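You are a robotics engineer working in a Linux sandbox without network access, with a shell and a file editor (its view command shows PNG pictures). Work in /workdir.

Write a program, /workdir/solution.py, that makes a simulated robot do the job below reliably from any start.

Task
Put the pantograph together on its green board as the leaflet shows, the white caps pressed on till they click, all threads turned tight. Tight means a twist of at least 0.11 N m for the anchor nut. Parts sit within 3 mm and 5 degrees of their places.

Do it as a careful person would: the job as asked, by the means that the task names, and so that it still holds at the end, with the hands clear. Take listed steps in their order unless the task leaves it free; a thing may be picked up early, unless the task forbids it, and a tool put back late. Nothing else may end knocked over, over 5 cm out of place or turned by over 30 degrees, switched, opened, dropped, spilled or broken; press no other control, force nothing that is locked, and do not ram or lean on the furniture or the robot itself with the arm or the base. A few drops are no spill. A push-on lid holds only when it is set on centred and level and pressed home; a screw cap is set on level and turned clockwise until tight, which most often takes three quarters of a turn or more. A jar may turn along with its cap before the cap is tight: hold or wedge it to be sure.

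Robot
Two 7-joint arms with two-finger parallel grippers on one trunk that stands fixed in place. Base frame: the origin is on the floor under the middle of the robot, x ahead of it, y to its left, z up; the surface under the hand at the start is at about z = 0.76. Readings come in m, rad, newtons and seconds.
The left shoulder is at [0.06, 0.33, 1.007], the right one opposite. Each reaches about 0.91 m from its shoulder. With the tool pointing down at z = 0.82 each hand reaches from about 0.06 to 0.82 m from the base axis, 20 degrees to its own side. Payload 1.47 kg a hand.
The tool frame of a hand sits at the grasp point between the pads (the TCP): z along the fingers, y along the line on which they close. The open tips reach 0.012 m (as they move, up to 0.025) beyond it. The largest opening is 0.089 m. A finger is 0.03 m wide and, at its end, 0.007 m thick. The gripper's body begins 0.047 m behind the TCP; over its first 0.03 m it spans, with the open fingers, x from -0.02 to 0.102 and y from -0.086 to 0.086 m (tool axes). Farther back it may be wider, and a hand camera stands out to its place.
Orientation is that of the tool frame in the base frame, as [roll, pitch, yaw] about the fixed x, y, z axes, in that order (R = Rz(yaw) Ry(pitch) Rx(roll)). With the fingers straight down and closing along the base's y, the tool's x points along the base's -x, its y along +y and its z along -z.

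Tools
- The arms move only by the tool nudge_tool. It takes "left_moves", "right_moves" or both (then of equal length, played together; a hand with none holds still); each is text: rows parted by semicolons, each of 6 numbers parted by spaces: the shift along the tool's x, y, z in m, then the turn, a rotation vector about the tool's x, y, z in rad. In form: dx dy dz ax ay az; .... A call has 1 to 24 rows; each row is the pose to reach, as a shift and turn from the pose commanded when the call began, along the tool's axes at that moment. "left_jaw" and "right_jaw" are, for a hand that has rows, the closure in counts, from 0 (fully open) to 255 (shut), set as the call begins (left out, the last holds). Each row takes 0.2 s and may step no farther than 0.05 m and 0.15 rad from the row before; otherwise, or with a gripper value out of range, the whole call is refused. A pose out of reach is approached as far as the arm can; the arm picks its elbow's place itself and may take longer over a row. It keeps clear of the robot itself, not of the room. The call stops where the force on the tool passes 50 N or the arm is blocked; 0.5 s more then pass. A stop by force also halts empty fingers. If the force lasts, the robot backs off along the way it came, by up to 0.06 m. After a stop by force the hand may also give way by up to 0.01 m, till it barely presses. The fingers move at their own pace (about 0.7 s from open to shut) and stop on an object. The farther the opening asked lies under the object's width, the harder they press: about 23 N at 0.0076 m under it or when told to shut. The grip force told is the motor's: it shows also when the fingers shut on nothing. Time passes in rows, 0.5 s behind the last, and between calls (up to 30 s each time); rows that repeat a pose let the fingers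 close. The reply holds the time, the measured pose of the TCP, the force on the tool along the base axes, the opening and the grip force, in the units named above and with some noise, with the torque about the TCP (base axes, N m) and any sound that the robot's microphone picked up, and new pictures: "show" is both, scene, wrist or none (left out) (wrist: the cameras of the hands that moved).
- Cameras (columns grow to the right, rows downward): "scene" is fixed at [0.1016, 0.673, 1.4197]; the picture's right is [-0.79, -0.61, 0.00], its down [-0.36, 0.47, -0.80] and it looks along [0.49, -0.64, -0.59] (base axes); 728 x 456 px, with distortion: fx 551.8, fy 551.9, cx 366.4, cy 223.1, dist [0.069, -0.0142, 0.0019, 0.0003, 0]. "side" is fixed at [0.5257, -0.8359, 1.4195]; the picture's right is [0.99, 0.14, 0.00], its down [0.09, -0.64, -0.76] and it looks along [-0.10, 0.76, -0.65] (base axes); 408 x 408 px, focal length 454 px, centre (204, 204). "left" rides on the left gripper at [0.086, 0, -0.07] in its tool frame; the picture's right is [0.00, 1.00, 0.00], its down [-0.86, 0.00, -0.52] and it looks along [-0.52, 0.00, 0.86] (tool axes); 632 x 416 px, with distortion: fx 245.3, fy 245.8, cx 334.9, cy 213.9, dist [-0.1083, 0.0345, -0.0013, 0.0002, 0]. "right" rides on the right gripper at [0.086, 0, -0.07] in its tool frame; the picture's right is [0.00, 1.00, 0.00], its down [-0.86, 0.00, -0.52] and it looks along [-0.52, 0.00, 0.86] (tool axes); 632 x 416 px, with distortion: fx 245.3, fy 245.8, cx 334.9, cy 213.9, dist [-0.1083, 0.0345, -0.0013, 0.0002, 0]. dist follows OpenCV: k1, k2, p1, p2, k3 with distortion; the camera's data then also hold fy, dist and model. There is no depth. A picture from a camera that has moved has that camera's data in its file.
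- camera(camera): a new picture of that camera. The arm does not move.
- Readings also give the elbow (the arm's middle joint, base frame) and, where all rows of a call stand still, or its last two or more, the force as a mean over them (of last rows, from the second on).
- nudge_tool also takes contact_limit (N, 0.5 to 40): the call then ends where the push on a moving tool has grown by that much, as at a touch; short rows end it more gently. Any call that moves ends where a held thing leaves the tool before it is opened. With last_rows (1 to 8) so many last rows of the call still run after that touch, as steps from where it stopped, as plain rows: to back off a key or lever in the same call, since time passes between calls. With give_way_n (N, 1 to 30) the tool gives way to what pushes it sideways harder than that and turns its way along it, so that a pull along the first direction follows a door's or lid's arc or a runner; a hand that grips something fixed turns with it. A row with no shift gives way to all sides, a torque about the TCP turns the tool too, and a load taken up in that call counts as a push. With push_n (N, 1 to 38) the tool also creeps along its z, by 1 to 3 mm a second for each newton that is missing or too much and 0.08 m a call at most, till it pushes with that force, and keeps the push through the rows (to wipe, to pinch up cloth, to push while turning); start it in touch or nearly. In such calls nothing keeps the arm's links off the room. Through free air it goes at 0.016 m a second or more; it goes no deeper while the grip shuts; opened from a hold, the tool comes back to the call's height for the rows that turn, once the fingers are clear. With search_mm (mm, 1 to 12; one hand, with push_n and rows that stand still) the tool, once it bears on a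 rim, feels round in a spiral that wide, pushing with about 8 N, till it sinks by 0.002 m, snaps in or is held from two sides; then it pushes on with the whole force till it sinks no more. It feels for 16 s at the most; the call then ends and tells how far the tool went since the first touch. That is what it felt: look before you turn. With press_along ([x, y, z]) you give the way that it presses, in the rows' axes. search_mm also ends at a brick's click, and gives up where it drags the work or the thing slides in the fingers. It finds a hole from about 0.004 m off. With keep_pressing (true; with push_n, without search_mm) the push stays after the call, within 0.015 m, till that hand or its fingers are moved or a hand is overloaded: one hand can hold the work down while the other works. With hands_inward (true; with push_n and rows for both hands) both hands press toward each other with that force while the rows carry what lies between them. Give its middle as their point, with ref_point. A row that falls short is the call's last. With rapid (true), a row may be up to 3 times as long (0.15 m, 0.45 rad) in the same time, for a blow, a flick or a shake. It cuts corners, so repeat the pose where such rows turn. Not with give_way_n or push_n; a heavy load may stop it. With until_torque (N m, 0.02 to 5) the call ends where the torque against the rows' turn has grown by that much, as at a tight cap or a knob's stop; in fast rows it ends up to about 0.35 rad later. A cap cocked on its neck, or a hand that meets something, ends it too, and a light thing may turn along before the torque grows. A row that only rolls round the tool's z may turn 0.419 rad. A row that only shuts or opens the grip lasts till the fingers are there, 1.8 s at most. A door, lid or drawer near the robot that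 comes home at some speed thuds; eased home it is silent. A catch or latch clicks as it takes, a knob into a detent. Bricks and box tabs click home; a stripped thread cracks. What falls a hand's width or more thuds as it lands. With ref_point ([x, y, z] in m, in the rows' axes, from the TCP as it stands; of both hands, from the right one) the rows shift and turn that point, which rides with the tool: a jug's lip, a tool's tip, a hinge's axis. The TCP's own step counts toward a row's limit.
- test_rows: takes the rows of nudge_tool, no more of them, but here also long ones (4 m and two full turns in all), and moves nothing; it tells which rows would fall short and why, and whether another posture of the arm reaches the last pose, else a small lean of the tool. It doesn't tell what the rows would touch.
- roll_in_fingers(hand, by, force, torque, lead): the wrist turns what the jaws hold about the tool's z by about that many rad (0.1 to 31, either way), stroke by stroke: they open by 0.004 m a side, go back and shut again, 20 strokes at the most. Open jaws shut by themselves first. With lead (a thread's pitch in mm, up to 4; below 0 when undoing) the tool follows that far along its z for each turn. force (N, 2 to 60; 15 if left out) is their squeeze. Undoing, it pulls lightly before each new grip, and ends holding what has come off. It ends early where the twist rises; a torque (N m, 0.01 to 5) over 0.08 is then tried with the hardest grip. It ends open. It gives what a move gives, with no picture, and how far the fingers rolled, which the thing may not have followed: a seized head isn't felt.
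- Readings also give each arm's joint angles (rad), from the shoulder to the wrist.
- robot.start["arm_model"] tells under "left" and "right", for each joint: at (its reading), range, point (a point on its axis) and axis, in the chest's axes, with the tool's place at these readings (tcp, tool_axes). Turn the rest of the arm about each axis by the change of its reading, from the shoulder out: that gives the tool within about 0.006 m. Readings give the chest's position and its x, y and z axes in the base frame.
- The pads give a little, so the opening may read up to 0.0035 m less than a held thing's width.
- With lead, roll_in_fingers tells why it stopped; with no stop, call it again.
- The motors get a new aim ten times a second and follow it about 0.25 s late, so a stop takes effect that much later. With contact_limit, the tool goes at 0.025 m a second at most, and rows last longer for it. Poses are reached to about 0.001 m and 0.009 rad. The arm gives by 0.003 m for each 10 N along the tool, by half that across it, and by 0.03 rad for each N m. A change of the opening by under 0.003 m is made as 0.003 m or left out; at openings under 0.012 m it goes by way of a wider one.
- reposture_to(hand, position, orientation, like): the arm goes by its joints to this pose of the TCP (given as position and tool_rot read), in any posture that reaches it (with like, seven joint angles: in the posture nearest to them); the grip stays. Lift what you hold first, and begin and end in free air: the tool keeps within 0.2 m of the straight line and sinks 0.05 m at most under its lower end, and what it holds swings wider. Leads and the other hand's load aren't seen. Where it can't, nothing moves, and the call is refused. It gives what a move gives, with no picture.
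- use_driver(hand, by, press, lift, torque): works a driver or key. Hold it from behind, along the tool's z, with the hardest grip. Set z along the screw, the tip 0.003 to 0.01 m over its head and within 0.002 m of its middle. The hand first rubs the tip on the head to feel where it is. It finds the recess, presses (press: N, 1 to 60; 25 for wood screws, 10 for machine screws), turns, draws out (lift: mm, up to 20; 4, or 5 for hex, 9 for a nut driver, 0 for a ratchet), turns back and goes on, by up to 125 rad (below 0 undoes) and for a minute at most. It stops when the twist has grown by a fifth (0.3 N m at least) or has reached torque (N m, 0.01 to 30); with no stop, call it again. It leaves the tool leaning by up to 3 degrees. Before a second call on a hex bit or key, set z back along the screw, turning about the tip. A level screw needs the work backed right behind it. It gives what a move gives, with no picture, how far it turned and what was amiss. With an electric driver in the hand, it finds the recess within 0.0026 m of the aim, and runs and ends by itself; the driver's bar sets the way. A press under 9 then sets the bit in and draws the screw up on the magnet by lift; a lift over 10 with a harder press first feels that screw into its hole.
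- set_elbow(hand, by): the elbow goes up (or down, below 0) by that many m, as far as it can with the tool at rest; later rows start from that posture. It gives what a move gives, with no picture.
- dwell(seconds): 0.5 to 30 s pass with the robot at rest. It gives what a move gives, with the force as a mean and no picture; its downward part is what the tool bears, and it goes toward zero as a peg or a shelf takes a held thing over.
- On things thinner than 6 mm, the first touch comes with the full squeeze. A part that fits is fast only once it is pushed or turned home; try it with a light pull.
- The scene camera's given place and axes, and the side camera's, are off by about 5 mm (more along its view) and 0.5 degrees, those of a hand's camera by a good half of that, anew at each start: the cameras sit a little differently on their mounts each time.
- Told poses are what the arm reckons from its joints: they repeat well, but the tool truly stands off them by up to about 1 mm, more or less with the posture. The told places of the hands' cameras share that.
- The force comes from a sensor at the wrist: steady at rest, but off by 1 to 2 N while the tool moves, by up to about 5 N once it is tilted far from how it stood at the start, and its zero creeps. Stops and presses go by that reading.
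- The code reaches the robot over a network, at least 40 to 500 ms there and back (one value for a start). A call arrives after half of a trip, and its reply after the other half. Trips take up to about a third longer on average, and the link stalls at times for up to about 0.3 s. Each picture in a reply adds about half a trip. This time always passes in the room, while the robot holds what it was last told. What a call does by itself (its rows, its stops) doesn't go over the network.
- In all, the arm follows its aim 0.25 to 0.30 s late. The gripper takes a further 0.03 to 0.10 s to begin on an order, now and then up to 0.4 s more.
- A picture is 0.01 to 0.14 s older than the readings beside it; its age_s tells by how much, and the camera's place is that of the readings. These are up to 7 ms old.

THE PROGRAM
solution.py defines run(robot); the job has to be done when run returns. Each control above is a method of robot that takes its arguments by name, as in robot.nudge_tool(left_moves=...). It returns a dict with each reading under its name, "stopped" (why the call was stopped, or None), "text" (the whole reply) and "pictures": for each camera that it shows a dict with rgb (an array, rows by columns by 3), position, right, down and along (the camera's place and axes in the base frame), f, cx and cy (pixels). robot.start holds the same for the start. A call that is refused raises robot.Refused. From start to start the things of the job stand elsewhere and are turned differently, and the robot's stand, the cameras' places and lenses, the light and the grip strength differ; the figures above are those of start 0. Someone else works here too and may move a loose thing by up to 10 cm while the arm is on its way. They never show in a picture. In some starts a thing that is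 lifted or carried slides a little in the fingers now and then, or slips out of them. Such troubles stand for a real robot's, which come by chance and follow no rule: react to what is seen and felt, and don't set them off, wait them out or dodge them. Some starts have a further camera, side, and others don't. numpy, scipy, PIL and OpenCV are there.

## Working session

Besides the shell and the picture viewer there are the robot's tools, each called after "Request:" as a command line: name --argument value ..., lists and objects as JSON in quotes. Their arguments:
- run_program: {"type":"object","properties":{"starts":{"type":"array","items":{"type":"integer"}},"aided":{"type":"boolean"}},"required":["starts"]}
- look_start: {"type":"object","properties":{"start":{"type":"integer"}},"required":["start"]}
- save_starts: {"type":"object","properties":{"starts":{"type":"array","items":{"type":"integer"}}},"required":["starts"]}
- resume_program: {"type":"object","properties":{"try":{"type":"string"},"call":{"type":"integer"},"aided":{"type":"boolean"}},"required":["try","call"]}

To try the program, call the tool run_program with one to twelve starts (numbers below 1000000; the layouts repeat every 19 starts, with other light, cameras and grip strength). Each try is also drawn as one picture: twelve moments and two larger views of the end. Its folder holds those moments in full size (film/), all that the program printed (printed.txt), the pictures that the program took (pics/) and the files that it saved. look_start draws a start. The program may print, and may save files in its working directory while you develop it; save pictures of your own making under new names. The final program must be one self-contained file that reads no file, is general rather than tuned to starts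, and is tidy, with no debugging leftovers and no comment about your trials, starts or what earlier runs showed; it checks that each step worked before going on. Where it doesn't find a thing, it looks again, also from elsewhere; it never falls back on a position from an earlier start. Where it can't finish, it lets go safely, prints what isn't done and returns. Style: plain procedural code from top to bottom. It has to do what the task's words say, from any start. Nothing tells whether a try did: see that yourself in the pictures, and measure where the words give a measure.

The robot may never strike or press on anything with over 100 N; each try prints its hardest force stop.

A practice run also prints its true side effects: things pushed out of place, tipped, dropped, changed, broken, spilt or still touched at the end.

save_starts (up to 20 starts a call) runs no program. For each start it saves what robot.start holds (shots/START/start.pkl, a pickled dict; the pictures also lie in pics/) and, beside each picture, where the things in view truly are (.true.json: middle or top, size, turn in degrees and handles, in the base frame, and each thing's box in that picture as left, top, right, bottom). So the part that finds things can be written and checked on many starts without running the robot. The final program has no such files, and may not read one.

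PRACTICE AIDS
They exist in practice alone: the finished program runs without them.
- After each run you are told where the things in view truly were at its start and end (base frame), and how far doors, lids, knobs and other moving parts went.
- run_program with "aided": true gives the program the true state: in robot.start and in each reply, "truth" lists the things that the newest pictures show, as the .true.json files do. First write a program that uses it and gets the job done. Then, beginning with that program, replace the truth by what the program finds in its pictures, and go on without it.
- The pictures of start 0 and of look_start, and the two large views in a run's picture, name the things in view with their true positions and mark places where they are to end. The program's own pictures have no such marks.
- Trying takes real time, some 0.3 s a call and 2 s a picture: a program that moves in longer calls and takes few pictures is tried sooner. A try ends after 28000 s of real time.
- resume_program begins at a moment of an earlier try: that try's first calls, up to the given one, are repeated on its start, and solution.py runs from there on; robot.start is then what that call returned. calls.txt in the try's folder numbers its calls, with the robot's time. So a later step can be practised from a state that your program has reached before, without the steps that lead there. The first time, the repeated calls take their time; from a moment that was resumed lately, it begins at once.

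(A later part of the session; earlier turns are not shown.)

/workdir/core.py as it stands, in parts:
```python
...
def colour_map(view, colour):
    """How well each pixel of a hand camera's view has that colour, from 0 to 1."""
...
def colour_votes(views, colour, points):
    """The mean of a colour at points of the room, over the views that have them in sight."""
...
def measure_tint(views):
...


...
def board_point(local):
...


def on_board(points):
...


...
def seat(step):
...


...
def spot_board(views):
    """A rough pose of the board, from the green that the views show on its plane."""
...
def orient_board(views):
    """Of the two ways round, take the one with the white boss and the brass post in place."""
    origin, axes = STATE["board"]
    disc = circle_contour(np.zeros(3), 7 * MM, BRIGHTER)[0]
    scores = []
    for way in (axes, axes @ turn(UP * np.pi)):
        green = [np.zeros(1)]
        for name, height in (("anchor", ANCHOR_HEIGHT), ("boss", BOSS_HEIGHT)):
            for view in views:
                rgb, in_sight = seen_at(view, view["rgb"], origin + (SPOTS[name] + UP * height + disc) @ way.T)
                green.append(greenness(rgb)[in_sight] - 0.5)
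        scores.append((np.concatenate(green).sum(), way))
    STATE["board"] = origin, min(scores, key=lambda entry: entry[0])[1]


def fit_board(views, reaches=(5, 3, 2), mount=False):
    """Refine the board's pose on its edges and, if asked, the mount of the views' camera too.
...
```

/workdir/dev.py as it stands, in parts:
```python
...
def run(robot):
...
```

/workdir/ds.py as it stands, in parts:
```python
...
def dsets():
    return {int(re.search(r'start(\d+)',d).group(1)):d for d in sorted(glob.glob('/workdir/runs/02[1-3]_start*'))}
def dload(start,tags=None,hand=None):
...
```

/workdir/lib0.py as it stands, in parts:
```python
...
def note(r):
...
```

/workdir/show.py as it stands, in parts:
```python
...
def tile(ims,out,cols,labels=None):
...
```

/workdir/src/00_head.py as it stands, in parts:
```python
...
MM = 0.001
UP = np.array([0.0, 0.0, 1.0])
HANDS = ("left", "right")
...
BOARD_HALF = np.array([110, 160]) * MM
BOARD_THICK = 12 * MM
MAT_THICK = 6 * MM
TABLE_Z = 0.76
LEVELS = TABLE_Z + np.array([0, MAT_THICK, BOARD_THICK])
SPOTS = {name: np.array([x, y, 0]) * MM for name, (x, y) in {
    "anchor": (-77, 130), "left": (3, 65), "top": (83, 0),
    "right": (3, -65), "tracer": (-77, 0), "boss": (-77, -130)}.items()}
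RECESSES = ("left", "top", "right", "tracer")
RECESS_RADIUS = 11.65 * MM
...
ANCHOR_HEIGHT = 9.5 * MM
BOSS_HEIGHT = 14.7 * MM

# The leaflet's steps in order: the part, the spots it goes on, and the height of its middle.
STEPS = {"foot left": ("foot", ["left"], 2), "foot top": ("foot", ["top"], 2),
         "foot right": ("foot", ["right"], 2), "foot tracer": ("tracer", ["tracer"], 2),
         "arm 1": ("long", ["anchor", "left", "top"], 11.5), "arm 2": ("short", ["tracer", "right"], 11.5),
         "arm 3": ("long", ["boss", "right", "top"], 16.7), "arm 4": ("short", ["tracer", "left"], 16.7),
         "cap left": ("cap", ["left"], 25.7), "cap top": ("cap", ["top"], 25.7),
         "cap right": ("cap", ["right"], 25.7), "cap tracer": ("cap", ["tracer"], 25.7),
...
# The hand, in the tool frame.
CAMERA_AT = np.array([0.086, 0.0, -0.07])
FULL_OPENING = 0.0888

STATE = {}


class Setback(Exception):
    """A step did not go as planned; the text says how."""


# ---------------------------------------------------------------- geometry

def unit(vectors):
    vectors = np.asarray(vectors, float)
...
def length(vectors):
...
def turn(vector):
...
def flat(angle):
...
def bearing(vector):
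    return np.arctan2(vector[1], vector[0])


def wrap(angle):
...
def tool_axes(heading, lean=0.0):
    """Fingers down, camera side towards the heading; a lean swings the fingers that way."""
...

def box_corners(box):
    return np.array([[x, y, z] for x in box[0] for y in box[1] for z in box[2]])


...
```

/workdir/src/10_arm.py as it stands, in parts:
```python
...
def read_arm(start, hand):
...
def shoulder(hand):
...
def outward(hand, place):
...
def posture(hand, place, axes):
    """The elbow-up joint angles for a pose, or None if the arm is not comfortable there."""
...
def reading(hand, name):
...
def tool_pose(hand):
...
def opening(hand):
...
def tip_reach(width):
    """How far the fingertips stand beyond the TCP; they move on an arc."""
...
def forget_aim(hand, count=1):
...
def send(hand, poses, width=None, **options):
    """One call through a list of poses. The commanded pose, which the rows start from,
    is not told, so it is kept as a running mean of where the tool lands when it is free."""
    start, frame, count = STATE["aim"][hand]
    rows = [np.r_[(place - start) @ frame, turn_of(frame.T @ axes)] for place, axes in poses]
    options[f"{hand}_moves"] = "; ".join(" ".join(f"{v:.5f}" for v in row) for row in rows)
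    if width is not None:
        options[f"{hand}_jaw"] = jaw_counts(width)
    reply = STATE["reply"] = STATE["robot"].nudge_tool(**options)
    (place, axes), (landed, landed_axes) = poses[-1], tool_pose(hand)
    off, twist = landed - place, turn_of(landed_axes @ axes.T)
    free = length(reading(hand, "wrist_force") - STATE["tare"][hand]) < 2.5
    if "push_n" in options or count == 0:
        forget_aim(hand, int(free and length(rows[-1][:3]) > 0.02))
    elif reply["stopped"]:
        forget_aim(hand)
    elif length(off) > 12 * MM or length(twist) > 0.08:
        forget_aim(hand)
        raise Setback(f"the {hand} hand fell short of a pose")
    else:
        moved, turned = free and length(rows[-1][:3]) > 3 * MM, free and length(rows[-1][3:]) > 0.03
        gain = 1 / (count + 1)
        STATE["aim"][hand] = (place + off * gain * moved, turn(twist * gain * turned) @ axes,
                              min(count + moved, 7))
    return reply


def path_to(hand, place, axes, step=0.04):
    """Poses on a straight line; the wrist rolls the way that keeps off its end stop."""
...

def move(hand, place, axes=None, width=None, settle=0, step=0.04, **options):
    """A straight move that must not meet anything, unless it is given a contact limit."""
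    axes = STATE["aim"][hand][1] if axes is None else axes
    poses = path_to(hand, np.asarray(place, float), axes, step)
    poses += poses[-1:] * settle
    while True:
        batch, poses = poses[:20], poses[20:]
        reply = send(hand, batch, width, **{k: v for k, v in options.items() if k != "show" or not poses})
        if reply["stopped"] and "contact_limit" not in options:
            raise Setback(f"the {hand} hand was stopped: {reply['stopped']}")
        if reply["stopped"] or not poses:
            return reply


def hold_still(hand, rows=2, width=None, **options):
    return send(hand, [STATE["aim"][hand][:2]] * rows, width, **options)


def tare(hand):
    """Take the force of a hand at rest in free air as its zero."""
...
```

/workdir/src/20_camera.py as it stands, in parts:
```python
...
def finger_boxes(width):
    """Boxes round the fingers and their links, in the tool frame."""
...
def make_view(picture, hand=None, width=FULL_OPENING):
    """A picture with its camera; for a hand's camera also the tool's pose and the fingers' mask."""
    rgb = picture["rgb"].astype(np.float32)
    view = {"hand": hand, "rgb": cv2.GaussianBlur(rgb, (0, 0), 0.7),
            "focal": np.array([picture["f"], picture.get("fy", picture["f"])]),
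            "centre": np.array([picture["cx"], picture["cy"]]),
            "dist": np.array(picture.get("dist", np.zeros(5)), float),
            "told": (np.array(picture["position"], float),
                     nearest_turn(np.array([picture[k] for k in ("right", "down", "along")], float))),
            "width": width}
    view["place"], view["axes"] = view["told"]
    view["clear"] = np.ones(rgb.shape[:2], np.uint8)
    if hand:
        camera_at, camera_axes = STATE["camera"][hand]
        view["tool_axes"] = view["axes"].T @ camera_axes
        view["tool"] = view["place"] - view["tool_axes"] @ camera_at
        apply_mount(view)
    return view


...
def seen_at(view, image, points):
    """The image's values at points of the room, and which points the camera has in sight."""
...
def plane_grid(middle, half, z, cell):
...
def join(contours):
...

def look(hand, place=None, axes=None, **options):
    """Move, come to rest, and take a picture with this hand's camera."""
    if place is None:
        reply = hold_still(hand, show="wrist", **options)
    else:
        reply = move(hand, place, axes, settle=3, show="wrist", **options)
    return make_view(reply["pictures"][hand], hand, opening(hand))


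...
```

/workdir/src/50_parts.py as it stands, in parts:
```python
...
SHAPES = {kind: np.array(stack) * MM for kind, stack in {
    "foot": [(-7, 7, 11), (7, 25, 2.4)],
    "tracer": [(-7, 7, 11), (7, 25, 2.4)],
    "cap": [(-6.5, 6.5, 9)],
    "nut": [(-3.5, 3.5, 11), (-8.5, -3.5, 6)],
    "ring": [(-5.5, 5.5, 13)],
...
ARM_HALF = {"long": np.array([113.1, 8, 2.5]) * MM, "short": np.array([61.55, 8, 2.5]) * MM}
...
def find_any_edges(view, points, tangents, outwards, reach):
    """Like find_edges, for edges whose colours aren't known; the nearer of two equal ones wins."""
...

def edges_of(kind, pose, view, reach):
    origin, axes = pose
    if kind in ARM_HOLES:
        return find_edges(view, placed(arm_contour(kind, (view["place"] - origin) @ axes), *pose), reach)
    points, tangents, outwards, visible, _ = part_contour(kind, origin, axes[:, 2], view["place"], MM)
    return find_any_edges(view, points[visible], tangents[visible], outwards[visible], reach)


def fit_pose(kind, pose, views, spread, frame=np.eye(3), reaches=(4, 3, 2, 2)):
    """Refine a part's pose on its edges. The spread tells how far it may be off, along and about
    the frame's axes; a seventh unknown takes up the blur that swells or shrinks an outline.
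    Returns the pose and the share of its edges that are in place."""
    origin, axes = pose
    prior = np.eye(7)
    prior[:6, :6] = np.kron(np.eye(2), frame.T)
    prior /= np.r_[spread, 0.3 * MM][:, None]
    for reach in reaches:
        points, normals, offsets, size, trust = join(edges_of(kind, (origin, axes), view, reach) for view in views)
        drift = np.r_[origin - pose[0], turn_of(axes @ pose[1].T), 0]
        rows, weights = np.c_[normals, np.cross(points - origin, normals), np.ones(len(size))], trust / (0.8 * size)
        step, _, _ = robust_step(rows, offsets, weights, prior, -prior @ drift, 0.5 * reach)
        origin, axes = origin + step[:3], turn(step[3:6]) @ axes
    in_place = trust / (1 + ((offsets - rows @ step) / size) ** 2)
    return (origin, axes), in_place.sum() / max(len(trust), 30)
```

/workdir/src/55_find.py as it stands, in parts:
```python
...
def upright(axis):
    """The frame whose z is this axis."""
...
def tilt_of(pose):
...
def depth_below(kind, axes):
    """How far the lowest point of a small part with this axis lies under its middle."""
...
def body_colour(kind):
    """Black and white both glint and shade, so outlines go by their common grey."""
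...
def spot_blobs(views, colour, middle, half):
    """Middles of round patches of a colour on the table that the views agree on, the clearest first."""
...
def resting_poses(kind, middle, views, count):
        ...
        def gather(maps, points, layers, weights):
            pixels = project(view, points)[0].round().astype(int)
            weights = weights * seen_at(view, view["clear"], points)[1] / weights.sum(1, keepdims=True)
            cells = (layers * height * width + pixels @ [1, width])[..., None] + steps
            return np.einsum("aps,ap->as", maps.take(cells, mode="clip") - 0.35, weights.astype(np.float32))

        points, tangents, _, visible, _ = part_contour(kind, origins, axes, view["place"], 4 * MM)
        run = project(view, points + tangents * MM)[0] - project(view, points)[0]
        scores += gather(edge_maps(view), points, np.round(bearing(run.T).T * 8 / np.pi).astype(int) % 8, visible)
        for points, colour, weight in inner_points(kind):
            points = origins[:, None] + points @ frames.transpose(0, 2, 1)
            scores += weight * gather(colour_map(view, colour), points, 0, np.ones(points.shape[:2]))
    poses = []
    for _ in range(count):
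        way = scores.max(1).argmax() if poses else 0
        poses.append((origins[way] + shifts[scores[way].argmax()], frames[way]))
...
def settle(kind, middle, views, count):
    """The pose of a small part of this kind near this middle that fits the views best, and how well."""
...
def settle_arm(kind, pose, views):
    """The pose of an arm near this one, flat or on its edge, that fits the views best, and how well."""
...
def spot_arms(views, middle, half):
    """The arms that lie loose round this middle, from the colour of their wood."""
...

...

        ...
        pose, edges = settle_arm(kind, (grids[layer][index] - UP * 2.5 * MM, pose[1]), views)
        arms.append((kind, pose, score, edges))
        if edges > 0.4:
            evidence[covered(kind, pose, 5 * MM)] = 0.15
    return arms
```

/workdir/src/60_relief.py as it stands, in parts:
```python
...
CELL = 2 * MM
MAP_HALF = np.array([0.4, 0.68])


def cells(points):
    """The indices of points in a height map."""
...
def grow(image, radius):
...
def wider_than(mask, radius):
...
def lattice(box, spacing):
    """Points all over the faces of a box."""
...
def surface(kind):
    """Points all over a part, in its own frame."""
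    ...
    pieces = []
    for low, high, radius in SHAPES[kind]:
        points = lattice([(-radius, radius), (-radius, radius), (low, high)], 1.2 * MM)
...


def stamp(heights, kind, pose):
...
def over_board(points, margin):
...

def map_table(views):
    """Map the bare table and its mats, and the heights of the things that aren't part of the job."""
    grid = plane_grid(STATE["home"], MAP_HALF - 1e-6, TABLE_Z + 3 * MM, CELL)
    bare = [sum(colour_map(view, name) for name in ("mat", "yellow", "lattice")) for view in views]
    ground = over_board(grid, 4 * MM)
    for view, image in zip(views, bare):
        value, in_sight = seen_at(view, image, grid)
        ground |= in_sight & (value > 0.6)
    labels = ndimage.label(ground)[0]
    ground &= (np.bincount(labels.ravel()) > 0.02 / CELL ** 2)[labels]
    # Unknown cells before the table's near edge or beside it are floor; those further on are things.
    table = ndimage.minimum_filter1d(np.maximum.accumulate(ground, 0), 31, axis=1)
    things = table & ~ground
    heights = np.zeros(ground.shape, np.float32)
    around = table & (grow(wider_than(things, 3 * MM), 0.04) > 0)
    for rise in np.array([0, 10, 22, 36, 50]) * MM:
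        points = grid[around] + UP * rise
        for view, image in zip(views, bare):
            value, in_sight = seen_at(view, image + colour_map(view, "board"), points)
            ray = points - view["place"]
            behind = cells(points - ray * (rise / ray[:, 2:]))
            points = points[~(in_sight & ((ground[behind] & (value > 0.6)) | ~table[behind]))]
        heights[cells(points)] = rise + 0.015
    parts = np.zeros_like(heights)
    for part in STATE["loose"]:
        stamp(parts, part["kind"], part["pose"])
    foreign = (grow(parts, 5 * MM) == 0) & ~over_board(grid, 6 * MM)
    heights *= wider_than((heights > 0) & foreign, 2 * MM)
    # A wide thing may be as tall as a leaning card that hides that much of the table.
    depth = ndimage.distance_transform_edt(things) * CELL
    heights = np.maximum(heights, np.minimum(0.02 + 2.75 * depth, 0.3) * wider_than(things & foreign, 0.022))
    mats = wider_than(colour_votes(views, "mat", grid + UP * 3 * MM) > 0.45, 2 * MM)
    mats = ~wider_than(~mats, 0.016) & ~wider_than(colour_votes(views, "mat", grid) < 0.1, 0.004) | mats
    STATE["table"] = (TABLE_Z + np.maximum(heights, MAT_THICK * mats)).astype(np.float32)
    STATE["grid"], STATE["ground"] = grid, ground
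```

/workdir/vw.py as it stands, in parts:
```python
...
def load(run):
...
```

```bash
cd /workdir && python3 - <<'E'
def sub(p,a,b,new):
    s=open(p).read(); i=s.index(a); j=s.index(b,i) if b else len(s); open(p,'w').write(s[:i]+new+s[j:])
def rep(p,a,b):
    s=open(p).read(); assert a in s,(p,a); open(p,'w').write(s.replace(a,b))

rep('src/00_head.py','''    """A step did not go as planned; the text says how."""
''','''    """A step did not go as planned; the text says how."""


class Shortfall(Setback):
    """A hand did not get to a pose."""
''')
rep('src/00_head.py','return np.arctan2(vector[1], vector[0])','return np.arctan2(vector[..., 1], vector[..., 0])')
rep('src/55_find.py','bearing(run.T).T','bearing(run)')
rep('src/00_head.py','''def box_corners''','''def compose(outer, inner):
    """A pose is a place and a matrix of axes. This is the inner pose, carried by the outer one."""
    return outer[0] + outer[1] @ inner[0], outer[1] @ inner[1]


def invert(pose):
    return -pose[0] @ pose[1], pose[1].T


def box_corners''')
rep('src/10_arm.py','raise Setback(f"the {hand} hand fell short of a pose")','raise Shortfall(f"the {hand} hand fell short of a pose")')
rep('src/10_arm.py','''    elif reply["stopped"]:
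        forget_aim(hand)
''','''    elif reply["stopped"]:
        forget_aim(hand)
''')
rep('src/10_arm.py','''                              min(count + moved, 7))
    return reply
''','''                              min(count + moved, 7))
    if reply["stopped"] and ("contact_limit" not in options or "held thing" in reply["stopped"]):
        raise Setback(f"the {hand} hand was stopped: {reply['stopped']}")
    return reply
''')
sub('src/10_arm.py','def move(','def hold_still','''def follow(hand, poses, width=None, settle=0, **options):
    """Go through any number of poses; a picture, if asked for, is taken at the last."""
    poses = poses + poses[-1:] * settle
    while True:
        batch, poses = poses[:22], poses[22:]
        reply = send(hand, batch, width, **{k: v for k, v in options.items() if k != "show" or not poses})
        if reply["stopped"] or not poses:
            return reply


def move(hand, place, axes=None, step=0.04, **options):
    """A straight move that must not meet anything, unless it is given a contact limit."""
    axes = STATE["aim"][hand][1] if axes is None else axes
    return follow(hand, path_to(hand, place, axes, step), **options)


def rise(hand, by, **options):
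    return move(hand, STATE["aim"][hand][0] + UP * by, step=0.008, **options)


def feel_down(hand, place, axes, force, step=2 * MM):
    """Go straight down on a place until the tool is there or is pushed back. Tells whether it was."""
    heights = np.arange(0, max(STATE["aim"][hand][0][2] - place[2], step) - step / 2, step)[::-1]
    poses = [(place + UP * height, axes) for height in heights]
    return bool(follow(hand, poses, settle=2, contact_limit=force)["stopped"])


''')
rep('src/20_camera.py','''        view["tool_axes"] = view["axes"].T @ camera_axes
        view["tool"] = view["place"] - view["tool_axes"] @ camera_at
''','''        view["tool_axes"] = view["axes"].T @ camera_axes
        view["tool"] = view["place"] - view["tool_axes"] @ camera_at
''')
sub('src/20_camera.py','def look(',None,'''def last_view(hand):
    return make_view(STATE["reply"]["pictures"][hand], hand, opening(hand))


def look(hand):
    """Come to rest and take a picture with this hand's camera."""
    hold_still(hand, 3, show="wrist")
    return last_view(hand)


''')

sub('src/60_relief.py','def map_table',None,'''def map_table(views):
    """Map the heights of the table, its mats and the things on it that aren't part of the job."""
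    grid = plane_grid(STATE["home"], MAP_HALF - 1e-6, TABLE_Z + 3 * MM, CELL)
    bare = [sum(colour_map(view, name) for name in ("mat", "yellow", "lattice")) for view in views]
    ground = over_board(grid, 4 * MM)
    for view, image in zip(views, bare):
        value, in_sight = seen_at(view, image, grid)
        ground |= in_sight & (value > 0.6)
    labels = ndimage.label(ground)[0]
    ground &= (np.bincount(labels.ravel()) > 0.02 / CELL ** 2)[labels]
    # What isn't ground is floor if it lies before the table or beside it, and a thing if it lies further on.
    table = ndimage.minimum_filter1d(np.maximum.accumulate(ground, 0), 31, axis=1)
    things = table & ~ground
    heights = np.zeros(ground.shape, np.float32)
    around = table & (grow(wider_than(things, 3 * MM), 0.04) > 0)
    for height in np.array([0, 10, 22, 36, 50]) * MM:
        points = grid[around] + UP * height
        for view, image in zip(views, bare):
            value, in_sight = seen_at(view, image + colour_map(view, "board"), points)
            rays = points - view["place"]
            behind = cells(points - rays * (height / rays[:, 2:]))
            points = points[~(in_sight & ((ground[behind] & (value > 0.6)) | ~table[behind]))]
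        heights[cells(points)] = height + 0.015
    parts = np.zeros_like(heights)
    for part in STATE["loose"]:
        stamp(parts, part["kind"], part["pose"])
    foreign = (grow(parts, 5 * MM) == 0) & ~over_board(grid, 6 * MM)
    heights *= wider_than((heights > 0) & foreign, 2 * MM)
    # A wide thing may be as tall as a leaning card that hides that much of the table.
    depth = ndimage.distance_transform_edt(things) * CELL
    heights = np.maximum(heights, np.minimum(0.02 + 2.75 * depth, 0.3) * wider_than(things & foreign, 0.022))
    mats = np.zeros(ground.shape, np.uint8)
    blue = colour_votes(views, "mat", grid + UP * 3 * MM) > 0.4
    for outline in cv2.findContours(blue.astype(np.uint8), cv2.RETR_EXTERNAL, cv2.CHAIN_APPROX_SIMPLE)[0]:
        if cv2.contourArea(outline) > 0.004 / CELL ** 2:
            cv2.fillConvexPoly(mats, cv2.convexHull(outline), 1)
    STATE["table"] = TABLE_Z + np.maximum(heights, MAT_THICK * mats).astype(np.float32)


def relief(without=None):
    """The heights of everything, and the same widened by each of the margins."""
    heights = STATE["table"].copy()
    heights[cells(board_point(plane_grid([0, 0], BOARD_HALF, 0, MM)))] = LEVELS[2]
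    for name, height in (("anchor", ANCHOR_HEIGHT), ("boss", BOSS_HEIGHT)):
        stamp(heights, "foot" if name == "anchor" else "nut",
              (board_point(SPOTS[name] + UP * (height - (7 if name == "anchor" else 3.5) * MM)), np.eye(3)))
    for step in STATE["done"]:
        stamp(heights, STEPS[step][0], seat(step))
    for part in STATE["loose"]:
        if part is not without:
            stamp(heights, part["kind"], part["pose"])
    return [heights] + [grow(heights, margin) for margin in MARGINS]


@lru_cache
def hand_points(*widths):
    """Points on the fingers at these openings, and on the rest of the hand and the wrist."""
    boxes = [finger_boxes(width) for width in widths]
    fingers = [lattice(box, 5 * MM) for each in boxes for box in each[:3] + each[4:7]]
    body = [lattice(box, 0.02) for box in HAND_BOXES + boxes[-1][3::4]]
    return np.concatenate(fingers), np.concatenate(body)


def lift_needed(heights, places, axes, points):
    """By how much each of these tool poses has to rise for its points to be over the heights."""
    points = places[:, None] + points @ axes.transpose(0, 2, 1)
    return (heights[cells(points)] - points[..., 2]).max(1)


def travel(hand, place, axes, width=None, tries=3, **options):
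    """Rise, cross over all that is in the way, and come down on a pose. What is tall stands at the
    far side of the table, so the way may bend towards the robot."""
    make_room(hand)
    held, wide = STATE["held"], relief()[-1]
    fingers, body = hand_points(round(max(opening(hand), width or 0), 2))
    if held:
        fingers = np.r_[fingers, held["grip"][0] + surface(held["kind"])[::7] @ held["grip"][1].T]
    poses = [STATE["aim"][hand][:2]] + path_to(hand, place, axes, 0.025 if held else 0.035)
    places, frames = (np.array(column) for column in zip(*poses))
    bend = np.minimum(np.sin(np.linspace(0, np.pi, len(poses))) * 1.5, 1)[:, None] * [-1, 0, 0]
    ways = []
    for back in (0, 0.06, 0.12):
        way = places + back * bend
        lifts = np.maximum(lift_needed(np.maximum(wide, OVER_PARTS), way, frames, fingers),
                           lift_needed(wide, way, frames, body))
        level = (way[:, 2] + lifts).max() + 8 * MM
        ways.append((np.maximum(level - places[:, 2], 0).mean() + 0.4 * back, np.maximum(way, UP * level - [9, 9, 0])))
    way = min(ways, key=lambda entry: entry[0])[1]
    corners = [poses[0], (way[0], frames[0]), *zip(way, frames), (way[-1], axes), poses[-1]]
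    rows = [(a + (b - a) * share, frame) for (a, _), (b, frame) in zip(corners, corners[1:])
            for count in [int(length(b - a) / 0.036) + 1] for share in np.arange(1, count + 1) / count]
    try:
        return follow(hand, rows, width, **options)
    except Shortfall:
        if tries == 1:
            STATE["shunned"].append((hand, place, axes))
            raise
        return travel(hand, place, axes, width, tries - 1, **options)


def look_from(hand, place, axes, width=None):
    travel(hand, place, axes, width, settle=3, show="wrist")
    return last_view(hand)


def park(hand):
    place = np.array([0.32, 0.45 if hand == "left" else -0.45, 1.0])
    if length(tool_pose(hand)[0] - place) > 0.03:
        STATE["parking"] = True
        travel(hand, place, tool_axes(outward(hand, place)))


def make_room(hand):
    """One hand works at a time; the other waits at its own side."""
    if STATE["working"] != hand:
        park(STATE["working"])
        STATE["working"] = hand


''')
rep('src/60_relief.py','''        STATE["parking"] = True
''','')
rep('src/60_relief.py','''MAP_HALF = np.array([0.4, 0.68])
''','''MAP_HALF = np.array([0.36, 0.64])
MARGINS = np.array([2, 4, 8, 14]) * MM
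OVER_PARTS = TABLE_Z + 0.04
# The palm, the camera, the box behind the palm and the wrist, in the tool frame.
HAND_BOXES = [((-0.03, 0.03), (-0.047, 0.047), (-0.12, -0.047)), ((0.06, 0.103), (-0.02, 0.02), (-0.1, -0.047)),
              ((-0.062, -0.03), (-0.03, 0.03), (-0.13, -0.085)), ((-0.05, 0.05), (-0.058, 0.058), (-0.31, -0.12))]
''')
rep('src/60_relief.py','''    for name, height in (("anchor", ANCHOR_HEIGHT), ("boss", BOSS_HEIGHT)):
        stamp(heights, "foot" if name == "anchor" else "nut",
              (board_point(SPOTS[name] + UP * (height - (7 if name == "anchor" else 3.5) * MM)), np.eye(3)))
''','''    for name in POSTS:
        stamp(heights, name, (board_point(SPOTS[name]), np.eye(3)))
''')
rep('src/60_relief.py','in SHAPES[kind]:','in {**SHAPES, **POSTS}[kind]:')
rep('src/00_head.py','''BOSS_HEIGHT = 14.7 * MM
''','''BOSS_HEIGHT = 14.7 * MM
POSTS = {"anchor": [(0, 9 * MM, 11 * MM), (9 * MM, 25 * MM, 2.4 * MM)], "boss": [(0, 14 * MM, 11 * MM)]}
''')

rep('src/50_parts.py','''def edges_of(kind, pose, view, reach):
''','''def edges_of(kind, pose, view, reach, floor=0.0):
    """A part's edges matched to a view, but for those that are sunk under the floor."""
''')
rep('src/50_parts.py','''    return find_any_edges(view, points[visible]''','''    visible &= points[:, 2] > floor
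    return find_any_edges(view, points[visible]''')
rep('src/50_parts.py','reaches=(4, 3, 2, 2)):','reaches=(4, 3, 2, 2), floor=0.0):')
rep('src/50_parts.py','join(edges_of(kind, (origin, axes), view, reach) for view in views)','join(edges_of(kind, (origin, axes), view, reach, floor)\n                                                     for view in views)')

rep('src/55_find.py','''        arms.append((kind, pose, score, edges))
        if edges > 0.4:
            evidence[covered(kind, pose, 5 * MM)] = 0.15
    return arms
''','''        note('arm', kind, pose[0], score, edges)  #D
        if score > 0.25 and edges > 0.45:
            arms.append({"kind": kind, "pose": pose, "score": edges + score})
            evidence[covered(kind, pose, 5 * MM)] = 0.15
    return arms


def fine_edges(kind, pose, views):
    """How far the views bear out the details that tell a part's ends apart: bore, boss or point."""
    points, _, offsets, size, trust = join(edges_of(kind, pose, view, 2) for view in views)
    fine = length(np.cross(points - pose[0], pose[1][:, 2])) < SHAPES[kind][0][2] - MM
    return (trust / (1 + (offsets / size) ** 2) - 0.4)[fine].sum()


def right_way_round(kind, pose, views):
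    flipped = pose[0], pose[1] * [1, -1, -1]
    if kind == "ring":
        return pose if pose[1][2, 2] > 0 else flipped
    if kind in ("foot", "tracer"):
        return pose
    fits = [fit_pose(kind, way, views, [2 * MM] * 3 + [0.1] * 3, reaches=(3, 2, 2))[0] for way in (pose, flipped)]
    note('  ends', kind, [fine_edges(kind, way, views) for way in fits])  #D
    return max(fits, key=lambda way: fine_edges(kind, way, views))


def identify(colour, middle, views):
    """The small part of this colour that best explains the views near this middle. Most stand upright."""
    views = [view for view in views if seen_at(view, view["clear"], middle[None])[1][0]]
    best = {"kind": None, "score": 0.0}
    for count in (1, 8):
        for kind in SHAPES:
            if body_colour(kind) == colour and len(views) > 1:
                pose, score = settle(kind, middle, views, count)
                best = max(best, {"kind": kind, "pose": pose, "score": score}, key=lambda part: part["score"])
        if best["score"] > 1.08 and tilt_of(best["pose"]) < 0.06:
            break
    return best


''')
E
cat > src/65_survey.py <<'E'
# ---------------------------------------------------------------- looking round

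def begin(robot):
    start = robot.start
    STATE.clear()
    STATE.update(robot=robot, reply=start, working="left", held=None, done=[], loose=[], shunned=[],
                 aim={}, tare={}, arm={}, mount={}, tint={})
    for hand in HANDS:
        STATE["arm"][hand] = read_arm(start, hand)
        STATE["mount"][hand] = np.zeros(6)
        forget_aim(hand)
        tare(hand)


def find_board():
    """A rough pose of the board from the first pictures, or else from the hands held over the table."""
    views = [make_view(picture, name if name in HANDS else None)
             for name, picture in STATE["reply"]["pictures"].items()]
    try:
        spot_board(views)
    except Setback:
        for hand, side in zip(HANDS, (1, -1)):
            move(hand, np.array([0.45, 0.2 * side, 1.05]), tool_axes(0, 0.5))
            views.append(look(hand))
        spot_board(views)
    STATE["home"] = STATE["board"][0]
    STATE["table"] = np.full((2 * MAP_HALF / CELL).round().astype(int), TABLE_Z, np.float32)


def calibrate(hand):
    """Measure how the camera sits on the hand, from views of the board all round."""
    for _ in range(3):
        origin = STATE["board"][0]
        heading = outward(hand, origin)
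        near = origin - flat(heading) * max(0.04, length((origin - shoulder(hand))[:2]) - 0.6)
        views = []
        STATE["mount"][hand] = np.zeros(6)
        for roll, lean, ahead, aside, height in ((-2.2, 0.0, 0, 0.1, 0.15), (-1.5, 0.25, 0, -0.08, 0.11),
                                                 (-0.7, 0.1, -0.03, 0.1, 0.13), (0.0, 0.45, -0.02, -0.1, 0.09),
                                                 (0.0, 0.15, -0.02, 0, 0.2), (0.7, 0.3, -0.03, 0.08, 0.11),
                                                 (1.5, 0.0, 0, -0.1, 0.1), (2.2, 0.2, 0, 0.08, 0.14)):
            place = near + [0, aside, height] + ahead * flat(heading)
            views.append(look_from(hand, place, tool_axes(heading, lean) @ turn(UP * roll), FULL_OPENING))
        spot_board(views)
        orient_board(views)
        share, _ = fit_board(views, (12, 9, 6, 4, 3, 2, 2), mount=True)
        note('calibrated', hand, share, STATE["mount"][hand] * 1000, STATE["board"][0])  #D
        if share > 0.72:
            return measure_tint(views)
    raise Setback(f"the {hand} camera does not agree with the board")


def sweep(hand, shift):
    """Views from above of this hand's half of the table."""
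    side, views = (1 if hand == "left" else -1), []
    for ahead, aside, height, roll in ((-0.08, 0.07, 0.22, 0.0), (0.07, 0.07, 0.22, 0.0), (0.1, 0.23, 0.2, -0.3),
                                       (0.01, 0.2, 0.27, 0.2), (-0.1, 0.23, 0.21, 0.0), (-0.1, 0.38, 0.21, 0.5),
                                       (0.0, 0.34, 0.26, -0.2), (0.1, 0.37, 0.2, 0.3)):
        eye = STATE["home"] + [ahead, aside * side, height - BOARD_THICK] + shift
        axes = tool_axes(outward(hand, eye) + roll, 0.45)
        place = eye - axes @ CAMERA_AT
        inward = flat(outward(hand, place)) * np.sign(0.45 - length(place - shoulder(hand)))
        for place in place + np.arange(0, 0.15, 0.02)[:, None] * inward:
            if posture(hand, place, axes) is not None:
                views.append(look_from(hand, place, axes, FULL_OPENING))
                break
    return views


def is_taken(point):
    """Whether a post of the board or a part that is already fitted stands here."""
    names = [*POSTS] + [name for step in STATE["done"] for name in STEPS[step][1]]
    return any(length((on_board(point) - SPOTS[name])[:2]) < 13 * MM for name in names)


def survey():
    """Find the board, the loose parts and all that stands in the way; each time from other places."""
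    STATE["surveys"] = STATE.get("surveys", -1) + 1
    shift = 0.025 * flat(2.4 * STATE["surveys"]) * (STATE["surveys"] > 0) - [0.02 * (STATE["surveys"] > 0), 0, 0]
    order = sorted(HANDS, key=lambda hand: hand != STATE["working"])
    views = {hand: sweep(hand, shift) for hand in order}
    every = views["left"] + views["right"]
    spot_board(every)
    orient_board(every)
    share, _ = fit_board(views[order[1]], (10, 7, 5, 3, 2))
    note('survey board', share, STATE["board"][0])  #D
    if share < 0.5:
        raise Setback("the board is not where the views put it")
    loose = spot_arms(every, STATE["home"], [0.26, 0.52])
    for hand, side in zip(HANDS, (1, -1)):
        for colour in ("grey", "red", "yellow"):
            for middle in spot_blobs(views[hand], colour, STATE["home"] + [0, 0.25 * side, 0], [0.24, 0.28]):
                if not is_taken(middle):
                    loose.append(identify(colour, middle, views[hand]))
    STATE["loose"] = []
    for part in sorted(loose, key=lambda part: -part["score"]):
        wanted = sum(STEPS[step][0] == part["kind"] for step in STEPS if step not in STATE["done"])
        alike = [other for other in STATE["loose"] if other["kind"] == part["kind"]]
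        if part["score"] > 0.75 and len(alike) < wanted and all(
                length(other["pose"][0] - part["pose"][0]) > 12 * MM for other in STATE["loose"]):
            STATE["loose"].append(part)
        if part["kind"]: note('  found', part["kind"], part["pose"][0], part["score"], np.degrees(tilt_of(part["pose"])), any(p is part for p in STATE["loose"]))  #D
    map_table(every)
    keep('survey', dict(loose=list(STATE["loose"]), table=STATE["table"], board=STATE["board"]))  #D


def close_look(hand, target, roll, nearest):
    """A view of a target from as near as the hand can safely get, or None. The roll tells from which side."""
    wide = relief()[-1]
    points = np.concatenate(hand_points(0.04))
    for distance, lean, dip in product(nearest + np.arange(0, 0.13, 0.02), (0, 0.2, 0.4, 0.6, -0.2), (0.3, 0)):
        axes = tool_axes(outward(hand, target), lean) @ turn(UP * roll)
        dipped = axes @ turn([0, -dip, 0])
        place = target - distance * axes @ CAMERA_AXES[2] - dipped @ CAMERA_AT
        if (lift_needed(np.maximum(wide, OVER_PARTS), place[None], dipped[None], points)[0] < -9 * MM
                and posture(hand, place, dipped) is not None and not is_shunned(hand, place[None], dipped[None])[0]):
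            return look_from(hand, place, dipped, 0.04)
    return None


def close_views(target, rolls, nearest, hand=None):
    hand = hand or min(HANDS, key=lambda hand: length(target - shoulder(hand)) - 0.05 * (hand == STATE["working"]))
    if reading(hand, "joint angles")[6] * STATE["arm"][hand]["axes"][0][2] < 0:
        rolls = rolls[::-1]
    views = [view for roll in rolls if (view := close_look(hand, target, roll, nearest))]
    if len(views) < 2:
        raise Setback("there is no way to look closely at a part")
    return views


def inspect(part):
    """Take a part's pose afresh from close by."""
    kind, middle = part["kind"], part["pose"][0]
    if kind in ARM_HALF:
        views = close_views(middle, (-1.3, 0, 1.3), 0.17)
        pose, score = settle_arm(kind, part["pose"], views)
        sure = score > 0.5
    else:
        views = close_views(middle, (-1.6, 0, 1.6), 0.09)
        found = identify(body_colour(kind), middle, views)
        score, sure = found["score"], found["kind"] == kind and found["score"] > 0.8
        pose = right_way_round(kind, found["pose"], views) if sure else None
    note('inspect', kind, score, sure and pose[0], sure and np.degrees(tilt_of(pose)), [length(v["place"] - middle) for v in views])  #D
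    if not sure:
        raise Setback(f"a {kind} is not where it was seen")
    if kind in SHAPES and abs(pose[1][2, 2]) > np.cos(0.12):
        pose = fit_pose(kind, (pose[0], upright(UP) * [1, *[np.sign(pose[1][2, 2])] * 2]), views,
                        [2 * MM] * 3 + [1e-4] * 3)[0]
        bottom = pose[0][2] - depth_below(kind, pose[1][:, 2])
        gap = min(LEVELS - bottom, key=abs)
        note('   level', gap * 1000)  #D
        pose = pose[0] + UP * gap * (abs(gap) < 2 * MM), pose[1]
    part["pose"] = pose


E
cat > src/70_plan.py <<'E'
# ---------------------------------------------------------------- choosing a grip

SLACK = 11 * MM
HOVER = 0.03
SPINS = np.array([turn(UP * angle) for angle in np.arange(24) * np.pi / 12])
HALF_TURN = SPINS[[0, 12]]
# How far above its seat the fingers may have to leave a part, which then drops in.
DROP = {"holder": 8 * MM, "ring": 3 * MM}


def on_edge(kind, pose):
    return kind in ARM_HALF and abs(pose[1][2, 1]) > abs(pose[1][2, 2])


def grip_width(kind, pose):
    return 2 * (ARM_HALF[kind][1 + on_edge(kind, pose)] if kind in ARM_HALF else SHAPES[kind][0][2])


def grip_frames(kind, pose):
    """The frames of a part whose y is level, so that the fingers can close along it."""
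    x, _, z = pose[1].T
    if kind in ARM_HALF:
        return turn(UP * bearing(x)) @ turn([0, -np.arcsin(x[2]), 0]) @ HALF_TURN
    frame = turn(UP * bearing(z)) @ turn([0, tilt_of(pose), 0])
    return SPINS @ frame if abs(z[2]) > 0.999 else frame @ HALF_TURN


@lru_cache
def holds(kind, width):
    """The ways to hold a part, as its pose in the tool frame, the firmest first."""
    is_arm = kind in ARM_HALF
    half = ARM_HALF[kind][2 - (width < 0.01)] if is_arm else SHAPES[kind][0][1]
    reach = ARM_HALF[kind][0] if is_arm else 0
    ways = []
    for lean, aside, depth, along in product(np.radians(np.arange(-180, 180, 5)), np.array([0, -5, 5, -9.5, 9.5]) * MM,
                                             np.array([5.5, 4.5, 3, 2, 1, 0, -1]) * MM,
                                             np.array([0, -30, 30, -55, 55, -80, 80]) * MM):
        if abs(along) > 0.75 * reach or (is_arm and (aside or abs(lean) > 0.7)):
            continue
        # Towards its ends an arm lies on cleats, which the fingers must stay above.
        if abs(along) > 0.3 * reach and depth + 0.015 * abs(np.sin(lean)) > half:
            continue
        axes, middle = tool_axes(0, lean).T, np.array([aside, 0, tip_reach(width) - depth])
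        line = middle + np.linspace(-half, half, 20)[:, None] * axes[:, 2]
        covered = np.mean((np.abs(line[:, 0]) < 0.0145) & (line[:, 2] < tip_reach(width) - 0.5 * MM))
        if covered >= 0.4:
            cost = 1.2 * (1 - covered) + 10 * abs(aside) + 5 * abs(along) + 25 * (5.5 * MM - depth)
            ways.append((cost, (middle - along * axes[:, 0], axes)))
    return sorted(ways, key=lambda way: way[0])


def is_shunned(hand, places, axes):
    """Which of these tool poses are like one where this hand has been hindered before."""
    shunned = np.zeros(len(places), bool)
    for who, place, frame in STATE["shunned"]:
        shunned |= (who == hand) & (length((places - place)[:, :2]) < 0.02) & ((axes * frame).sum((1, 2)) > 2.85)
    return shunned


def best_stance(hand, choices, hold, width, maps, bound):
    """Of several poses of a part, the one where the hand holds it most at ease and with the most room.
    Returns its cost, the part's pose and the tool's, or None if there is none under the bound."""
    origins, frames, costs, drop = choices
    axes = frames @ hold[1].T
    places = origins - axes @ hold[0]
    lean = np.arccos(np.clip(-axes[:, 2, 2], -1, 1))
    stretch = length(places + UP * HOVER - 0.25 * axes[:, :, 2] - shoulder(hand))
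    roll = wrap(bearing(np.cross(axes[:, :, 1], -UP)) - outward(hand, places))
    costs = costs + 1.2 * lean ** 2 + 0.03 * roll ** 2 + 8 * np.maximum(stretch - 0.69, 0) + is_shunned(hand, places, axes)
    keep = np.flatnonzero((lean < 1.06) & (stretch < 0.735) & (costs < bound))
    fingers, body = hand_points(width, width + SLACK)
    lift = np.maximum(lift_needed(maps[1], places[keep], axes[keep], fingers) + 0.7 * MM, 0)
    keep, lift = keep[lift <= drop], lift[lift <= drop]
    places, axes = places[keep] + UP * lift[:, None], axes[keep]
    costs = costs[keep] + 50 * lift + sum(
        weight * (lift_needed(heights, places, axes, points) > margin) for heights, points, margin, weight in
        ((maps[2], fingers, 0, 0.3), (maps[3], fingers, 0, 0.1), (maps[3], body, -5 * MM, 99), (maps[4], body, -0.01, 0.4)))
    for index in np.argsort(costs)[:6]:
        if costs[index] < bound and all(posture(hand, places[index] + UP * height, axes[index]) is not None
                                        for height in (0.05, 0)):
            return costs[index], (origins[keep[index]], frames[keep[index]]), (places[index], axes[index])
    return None


def plan_carry(part, ends, hands, bound, straight=False):
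    """The best way for one of these hands to take a part to one of these ends, or None."""
    kind, pose = part["kind"], part["pose"]
    frames, width, maps, best = grip_frames(kind, pose), grip_width(kind, pose), relief(without=part), None
    starts = np.tile(pose[0], (len(frames), 1)), frames, np.zeros(len(frames)), 0
    for (cost, hold), hand in product(holds(kind, width), hands):
        tilts = [-(choices[1][:, 2] @ hold[1][2]).min() for choices in (starts, ends)]
        if min(tilts) < (0.9999 if straight else 0.48) or cost + 1.2 * sum(np.arccos(np.minimum(tilts, 1)) ** 2) > bound:
            continue
        end = best_stance(hand, ends, hold, width, maps, bound - cost)
        start = end and best_stance(hand, starts, hold, width, maps, bound - cost - end[0])
        if start:
            bound = cost + start[0] + end[0]
            best = {"hand": hand, "part": part, "hold": hold, "width": width, "frame": start[1][1],
                    "end": end[1], "end axes": end[2][1], "cost": bound}
    return best


def plan_fitting(step, part, bound):
    """A way to take a part straight to its seat. A tilted one is better stood up first, but the holder can't stand."""
    kind, pose = part["kind"], part["pose"]
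    if on_edge(kind, pose) or (kind in SHAPES and kind != "holder" and tilt_of(pose) > 0.01):
        return None
    origin, frame = seat(step)
    frames = frame @ HALF_TURN if kind in ARM_HALF else SPINS
    ends = np.tile(origin, (len(frames), 1)), frames, np.zeros(len(frames)), DROP.get(kind, 0.5 * MM)
    return plan_carry(part, ends, HANDS, bound, straight=kind == "nut")


def free_spots(part, hands):
    """A few poses on the mats and the board with room for this part, near it and in these hands' reach."""
    kind, heights = part["kind"], relief(without=part)[0]
    grid = plane_grid(STATE["home"], MAP_HALF - 1e-6, 0, CELL)
    for name in RECESSES:
        heights[length((grid - board_point(SPOTS[name]))[..., :2]) < RECESS_RADIUS] += MM
    room = sum(ndimage.distance_transform_edt(np.abs(heights - level) < 0.3 * MM) for level in LEVELS[1:]) * CELL
    points = (grid + UP * heights[..., None])[::4, ::4][room[::4, ::4] > 0.011]
    half = ARM_HALF[kind][0] - 0.008 if kind in ARM_HALF else 0.015 * (kind == "holder")
    radius = 0.008 if kind in ARM_HALF else SHAPES[kind][0][2]
    spots = []
    for spin in SPINS[:12] if half else SPINS[:1]:
        clear = room[cells(points[:, None] + np.linspace(-half, half, 15)[:, None] * spin[:, 0])].min(1) - radius
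        costs = 25 * np.maximum(0.024 - clear, 0) + 0.5 * length(points - part["pose"][0]) + 99 * (clear < 4 * MM)
        for hand in hands:
            costs += 6 * np.maximum(np.abs(length((points - shoulder(hand))[:, :2]) - 0.51) - 0.14, 0)
        for _ in range(1 if half else 3):
            index = costs.argmin()
            spots.append((costs[index], points[index], spin))
            costs[length(points - points[index]) < 0.03] = np.inf
    return [spot for spot in sorted(spots, key=lambda spot: spot[0])[:3] if spot[0] < 99]


def plan_set_down(step, part):
    """A way to stand a part up, or to bring it into the reach of the hand nearer its seat.
    A part on its head is laid on its side first; an arm on its edge is let go leaning."""
    kind, pose = part["kind"], part["pose"]
    nearer = min(HANDS, key=lambda hand: length(seat(step)[0] - shoulder(hand)))
    if on_edge(kind, pose):
        tilts = {(0.5, 0, 0): 0, (-0.5, 0, 0): 0}
    elif kind in ARM_HALF:
        tilts = {(0, 0, 0): 0}
    elif kind == "holder" or tilt_of(pose) > 2.2:
        tilts = {(0, np.pi / 2, 0): 0}
    else:
        tilts = {(0, 0, 0): 0, (0, 0.26, 0): 0.25, (0, -0.26, 0): 0.25}
        tilts.update({} if kind == "nut" else {(0, 0.44, 0): 0.5, (0, -0.44, 0): 0.5})
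    plans = []
    for hand in HANDS:
        ends = []
        relay = hand != nearer and (tilt_of(pose) < 0.01 or kind in (*ARM_HALF, "holder") or kind == "nut")
        for (cost, point, spin), (tilt, extra) in product(free_spots(part, {hand, nearer} if relay else {hand}), tilts.items()):
            for frame in (spin @ HALF_TURN if kind in (*ARM_HALF, "holder") else SPINS[::2]) @ turn(tilt):
                height = grip_width(kind, pose) if False else (ARM_HALF[kind][2 - on_edge(kind, pose)] if kind in ARM_HALF else depth_below(kind, frame[:, 2]))
                ends.append((point + UP * height, frame, cost + extra))
        if ends:
            plans.append(plan_carry(part, (*map(np.array, zip(*ends)), 9 * MM), [hand], 7))
    return min(filter(None, plans), key=lambda plan: plan["cost"], default=None)


E
python3 - <<'E'
import os
os.chdir('/workdir')
def rep(p,a,b):
    s=open(p).read(); assert a in s,(p,a); open(p,'w').write(s.replace(a,b))
os.rename('src/40_setup.py','old_40_setup.py')
rep('src/70_plan.py','grip_width(kind, pose) if False else (ARM_HALF[kind][2 - on_edge(kind, pose)] if kind in ARM_HALF else depth_below(kind, frame[:, 2]))','ARM_HALF[kind][2 - on_edge(kind, pose)] if kind in ARM_HALF else depth_below(kind, frame[:, 2])')
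rep('src/00_head.py','CAMERA_AT = np.array([0.086, 0.0, -0.07])\n','CAMERA_AT = np.array([0.086, 0.0, -0.07])\nCAMERA_AXES = np.array([[0, 1, 0], [-0.85599, 0, -0.51699], [-0.51699, 0, 0.85599]])\n')
rep('src/20_camera.py','''        camera_at, camera_axes = STATE["camera"][hand]
        view["tool_axes"] = view["axes"].T @ camera_axes
        view["tool"] = view["place"] - view["tool_axes"] @ camera_at
''','''        view["tool_axes"] = view["axes"].T @ CAMERA_AXES
        view["tool"] = view["place"] - view["tool_axes"] @ CAMERA_AT
''')
rep('src/00_head.py','STATE = {}\n','STATE = {}\nnote = keep = lambda *a: None  #D\n')
E
python3 - <<'E'
import pickle,numpy as np,glob
from scipy.spatial.transform import Rotation as R
np.set_printoptions(precision=4,suppress=True)
for s in (0,1,2,7,30):
    st=pickle.load(open(f'/workdir/shots/{s}/start.pkl','rb'))
    for h in ('left','right'):
        p=st['pictures'][h]; A=R.from_euler('xyz',st[h+'_tool_rot']).as_matrix()
        print(s,h,(np.array(p['position'])-st[h+'_position'])@A,np.array(p['along'])@A,np.array(p['right'])@A)
E
```

```text
0 left [ 0.0856  0.     -0.0701] [-0.5174  0.0012  0.8558] [ 0.0002  1.     -0.0012]
0 right [ 0.0862  0.0005 -0.0704] [-0.5173  0.001   0.8558] [-0.001   1.     -0.0018]
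1 left [ 0.0865 -0.0005 -0.07  ] [-0.5165 -0.0007  0.8562] [-0.001   1.      0.0003]
1 right [ 0.086  -0.0002 -0.0701] [-0.5179 -0.0004  0.8555] [-0.0008  1.     -0.0001]
2 left [ 0.0859 -0.0003 -0.07  ] [-0.5168 -0.0005  0.8561] [-0.0018  1.     -0.0004]
2 right [ 0.0859  0.0003 -0.0703] [-0.5166 -0.0016  0.8562] [-0.0013  1.      0.001 ]
7 left [ 0.0854  0.0003 -0.0702] [-0.5184  0.0018  0.8551] [ 0.0006  1.     -0.0017]
7 right [ 0.0866  0.0005 -0.0704] [-0.5188  0.0014  0.8549] [ 0.0012  1.     -0.001 ]
30 left [ 0.0857 -0.0002 -0.0703] [-0.5179  0.001   0.8555] [ 0.0015  1.     -0.0003]
30 right [ 0.0861  0.0001 -0.0703] [-0.5172  0.0008  0.8559] [-0.0008  1.     -0.0016]
```

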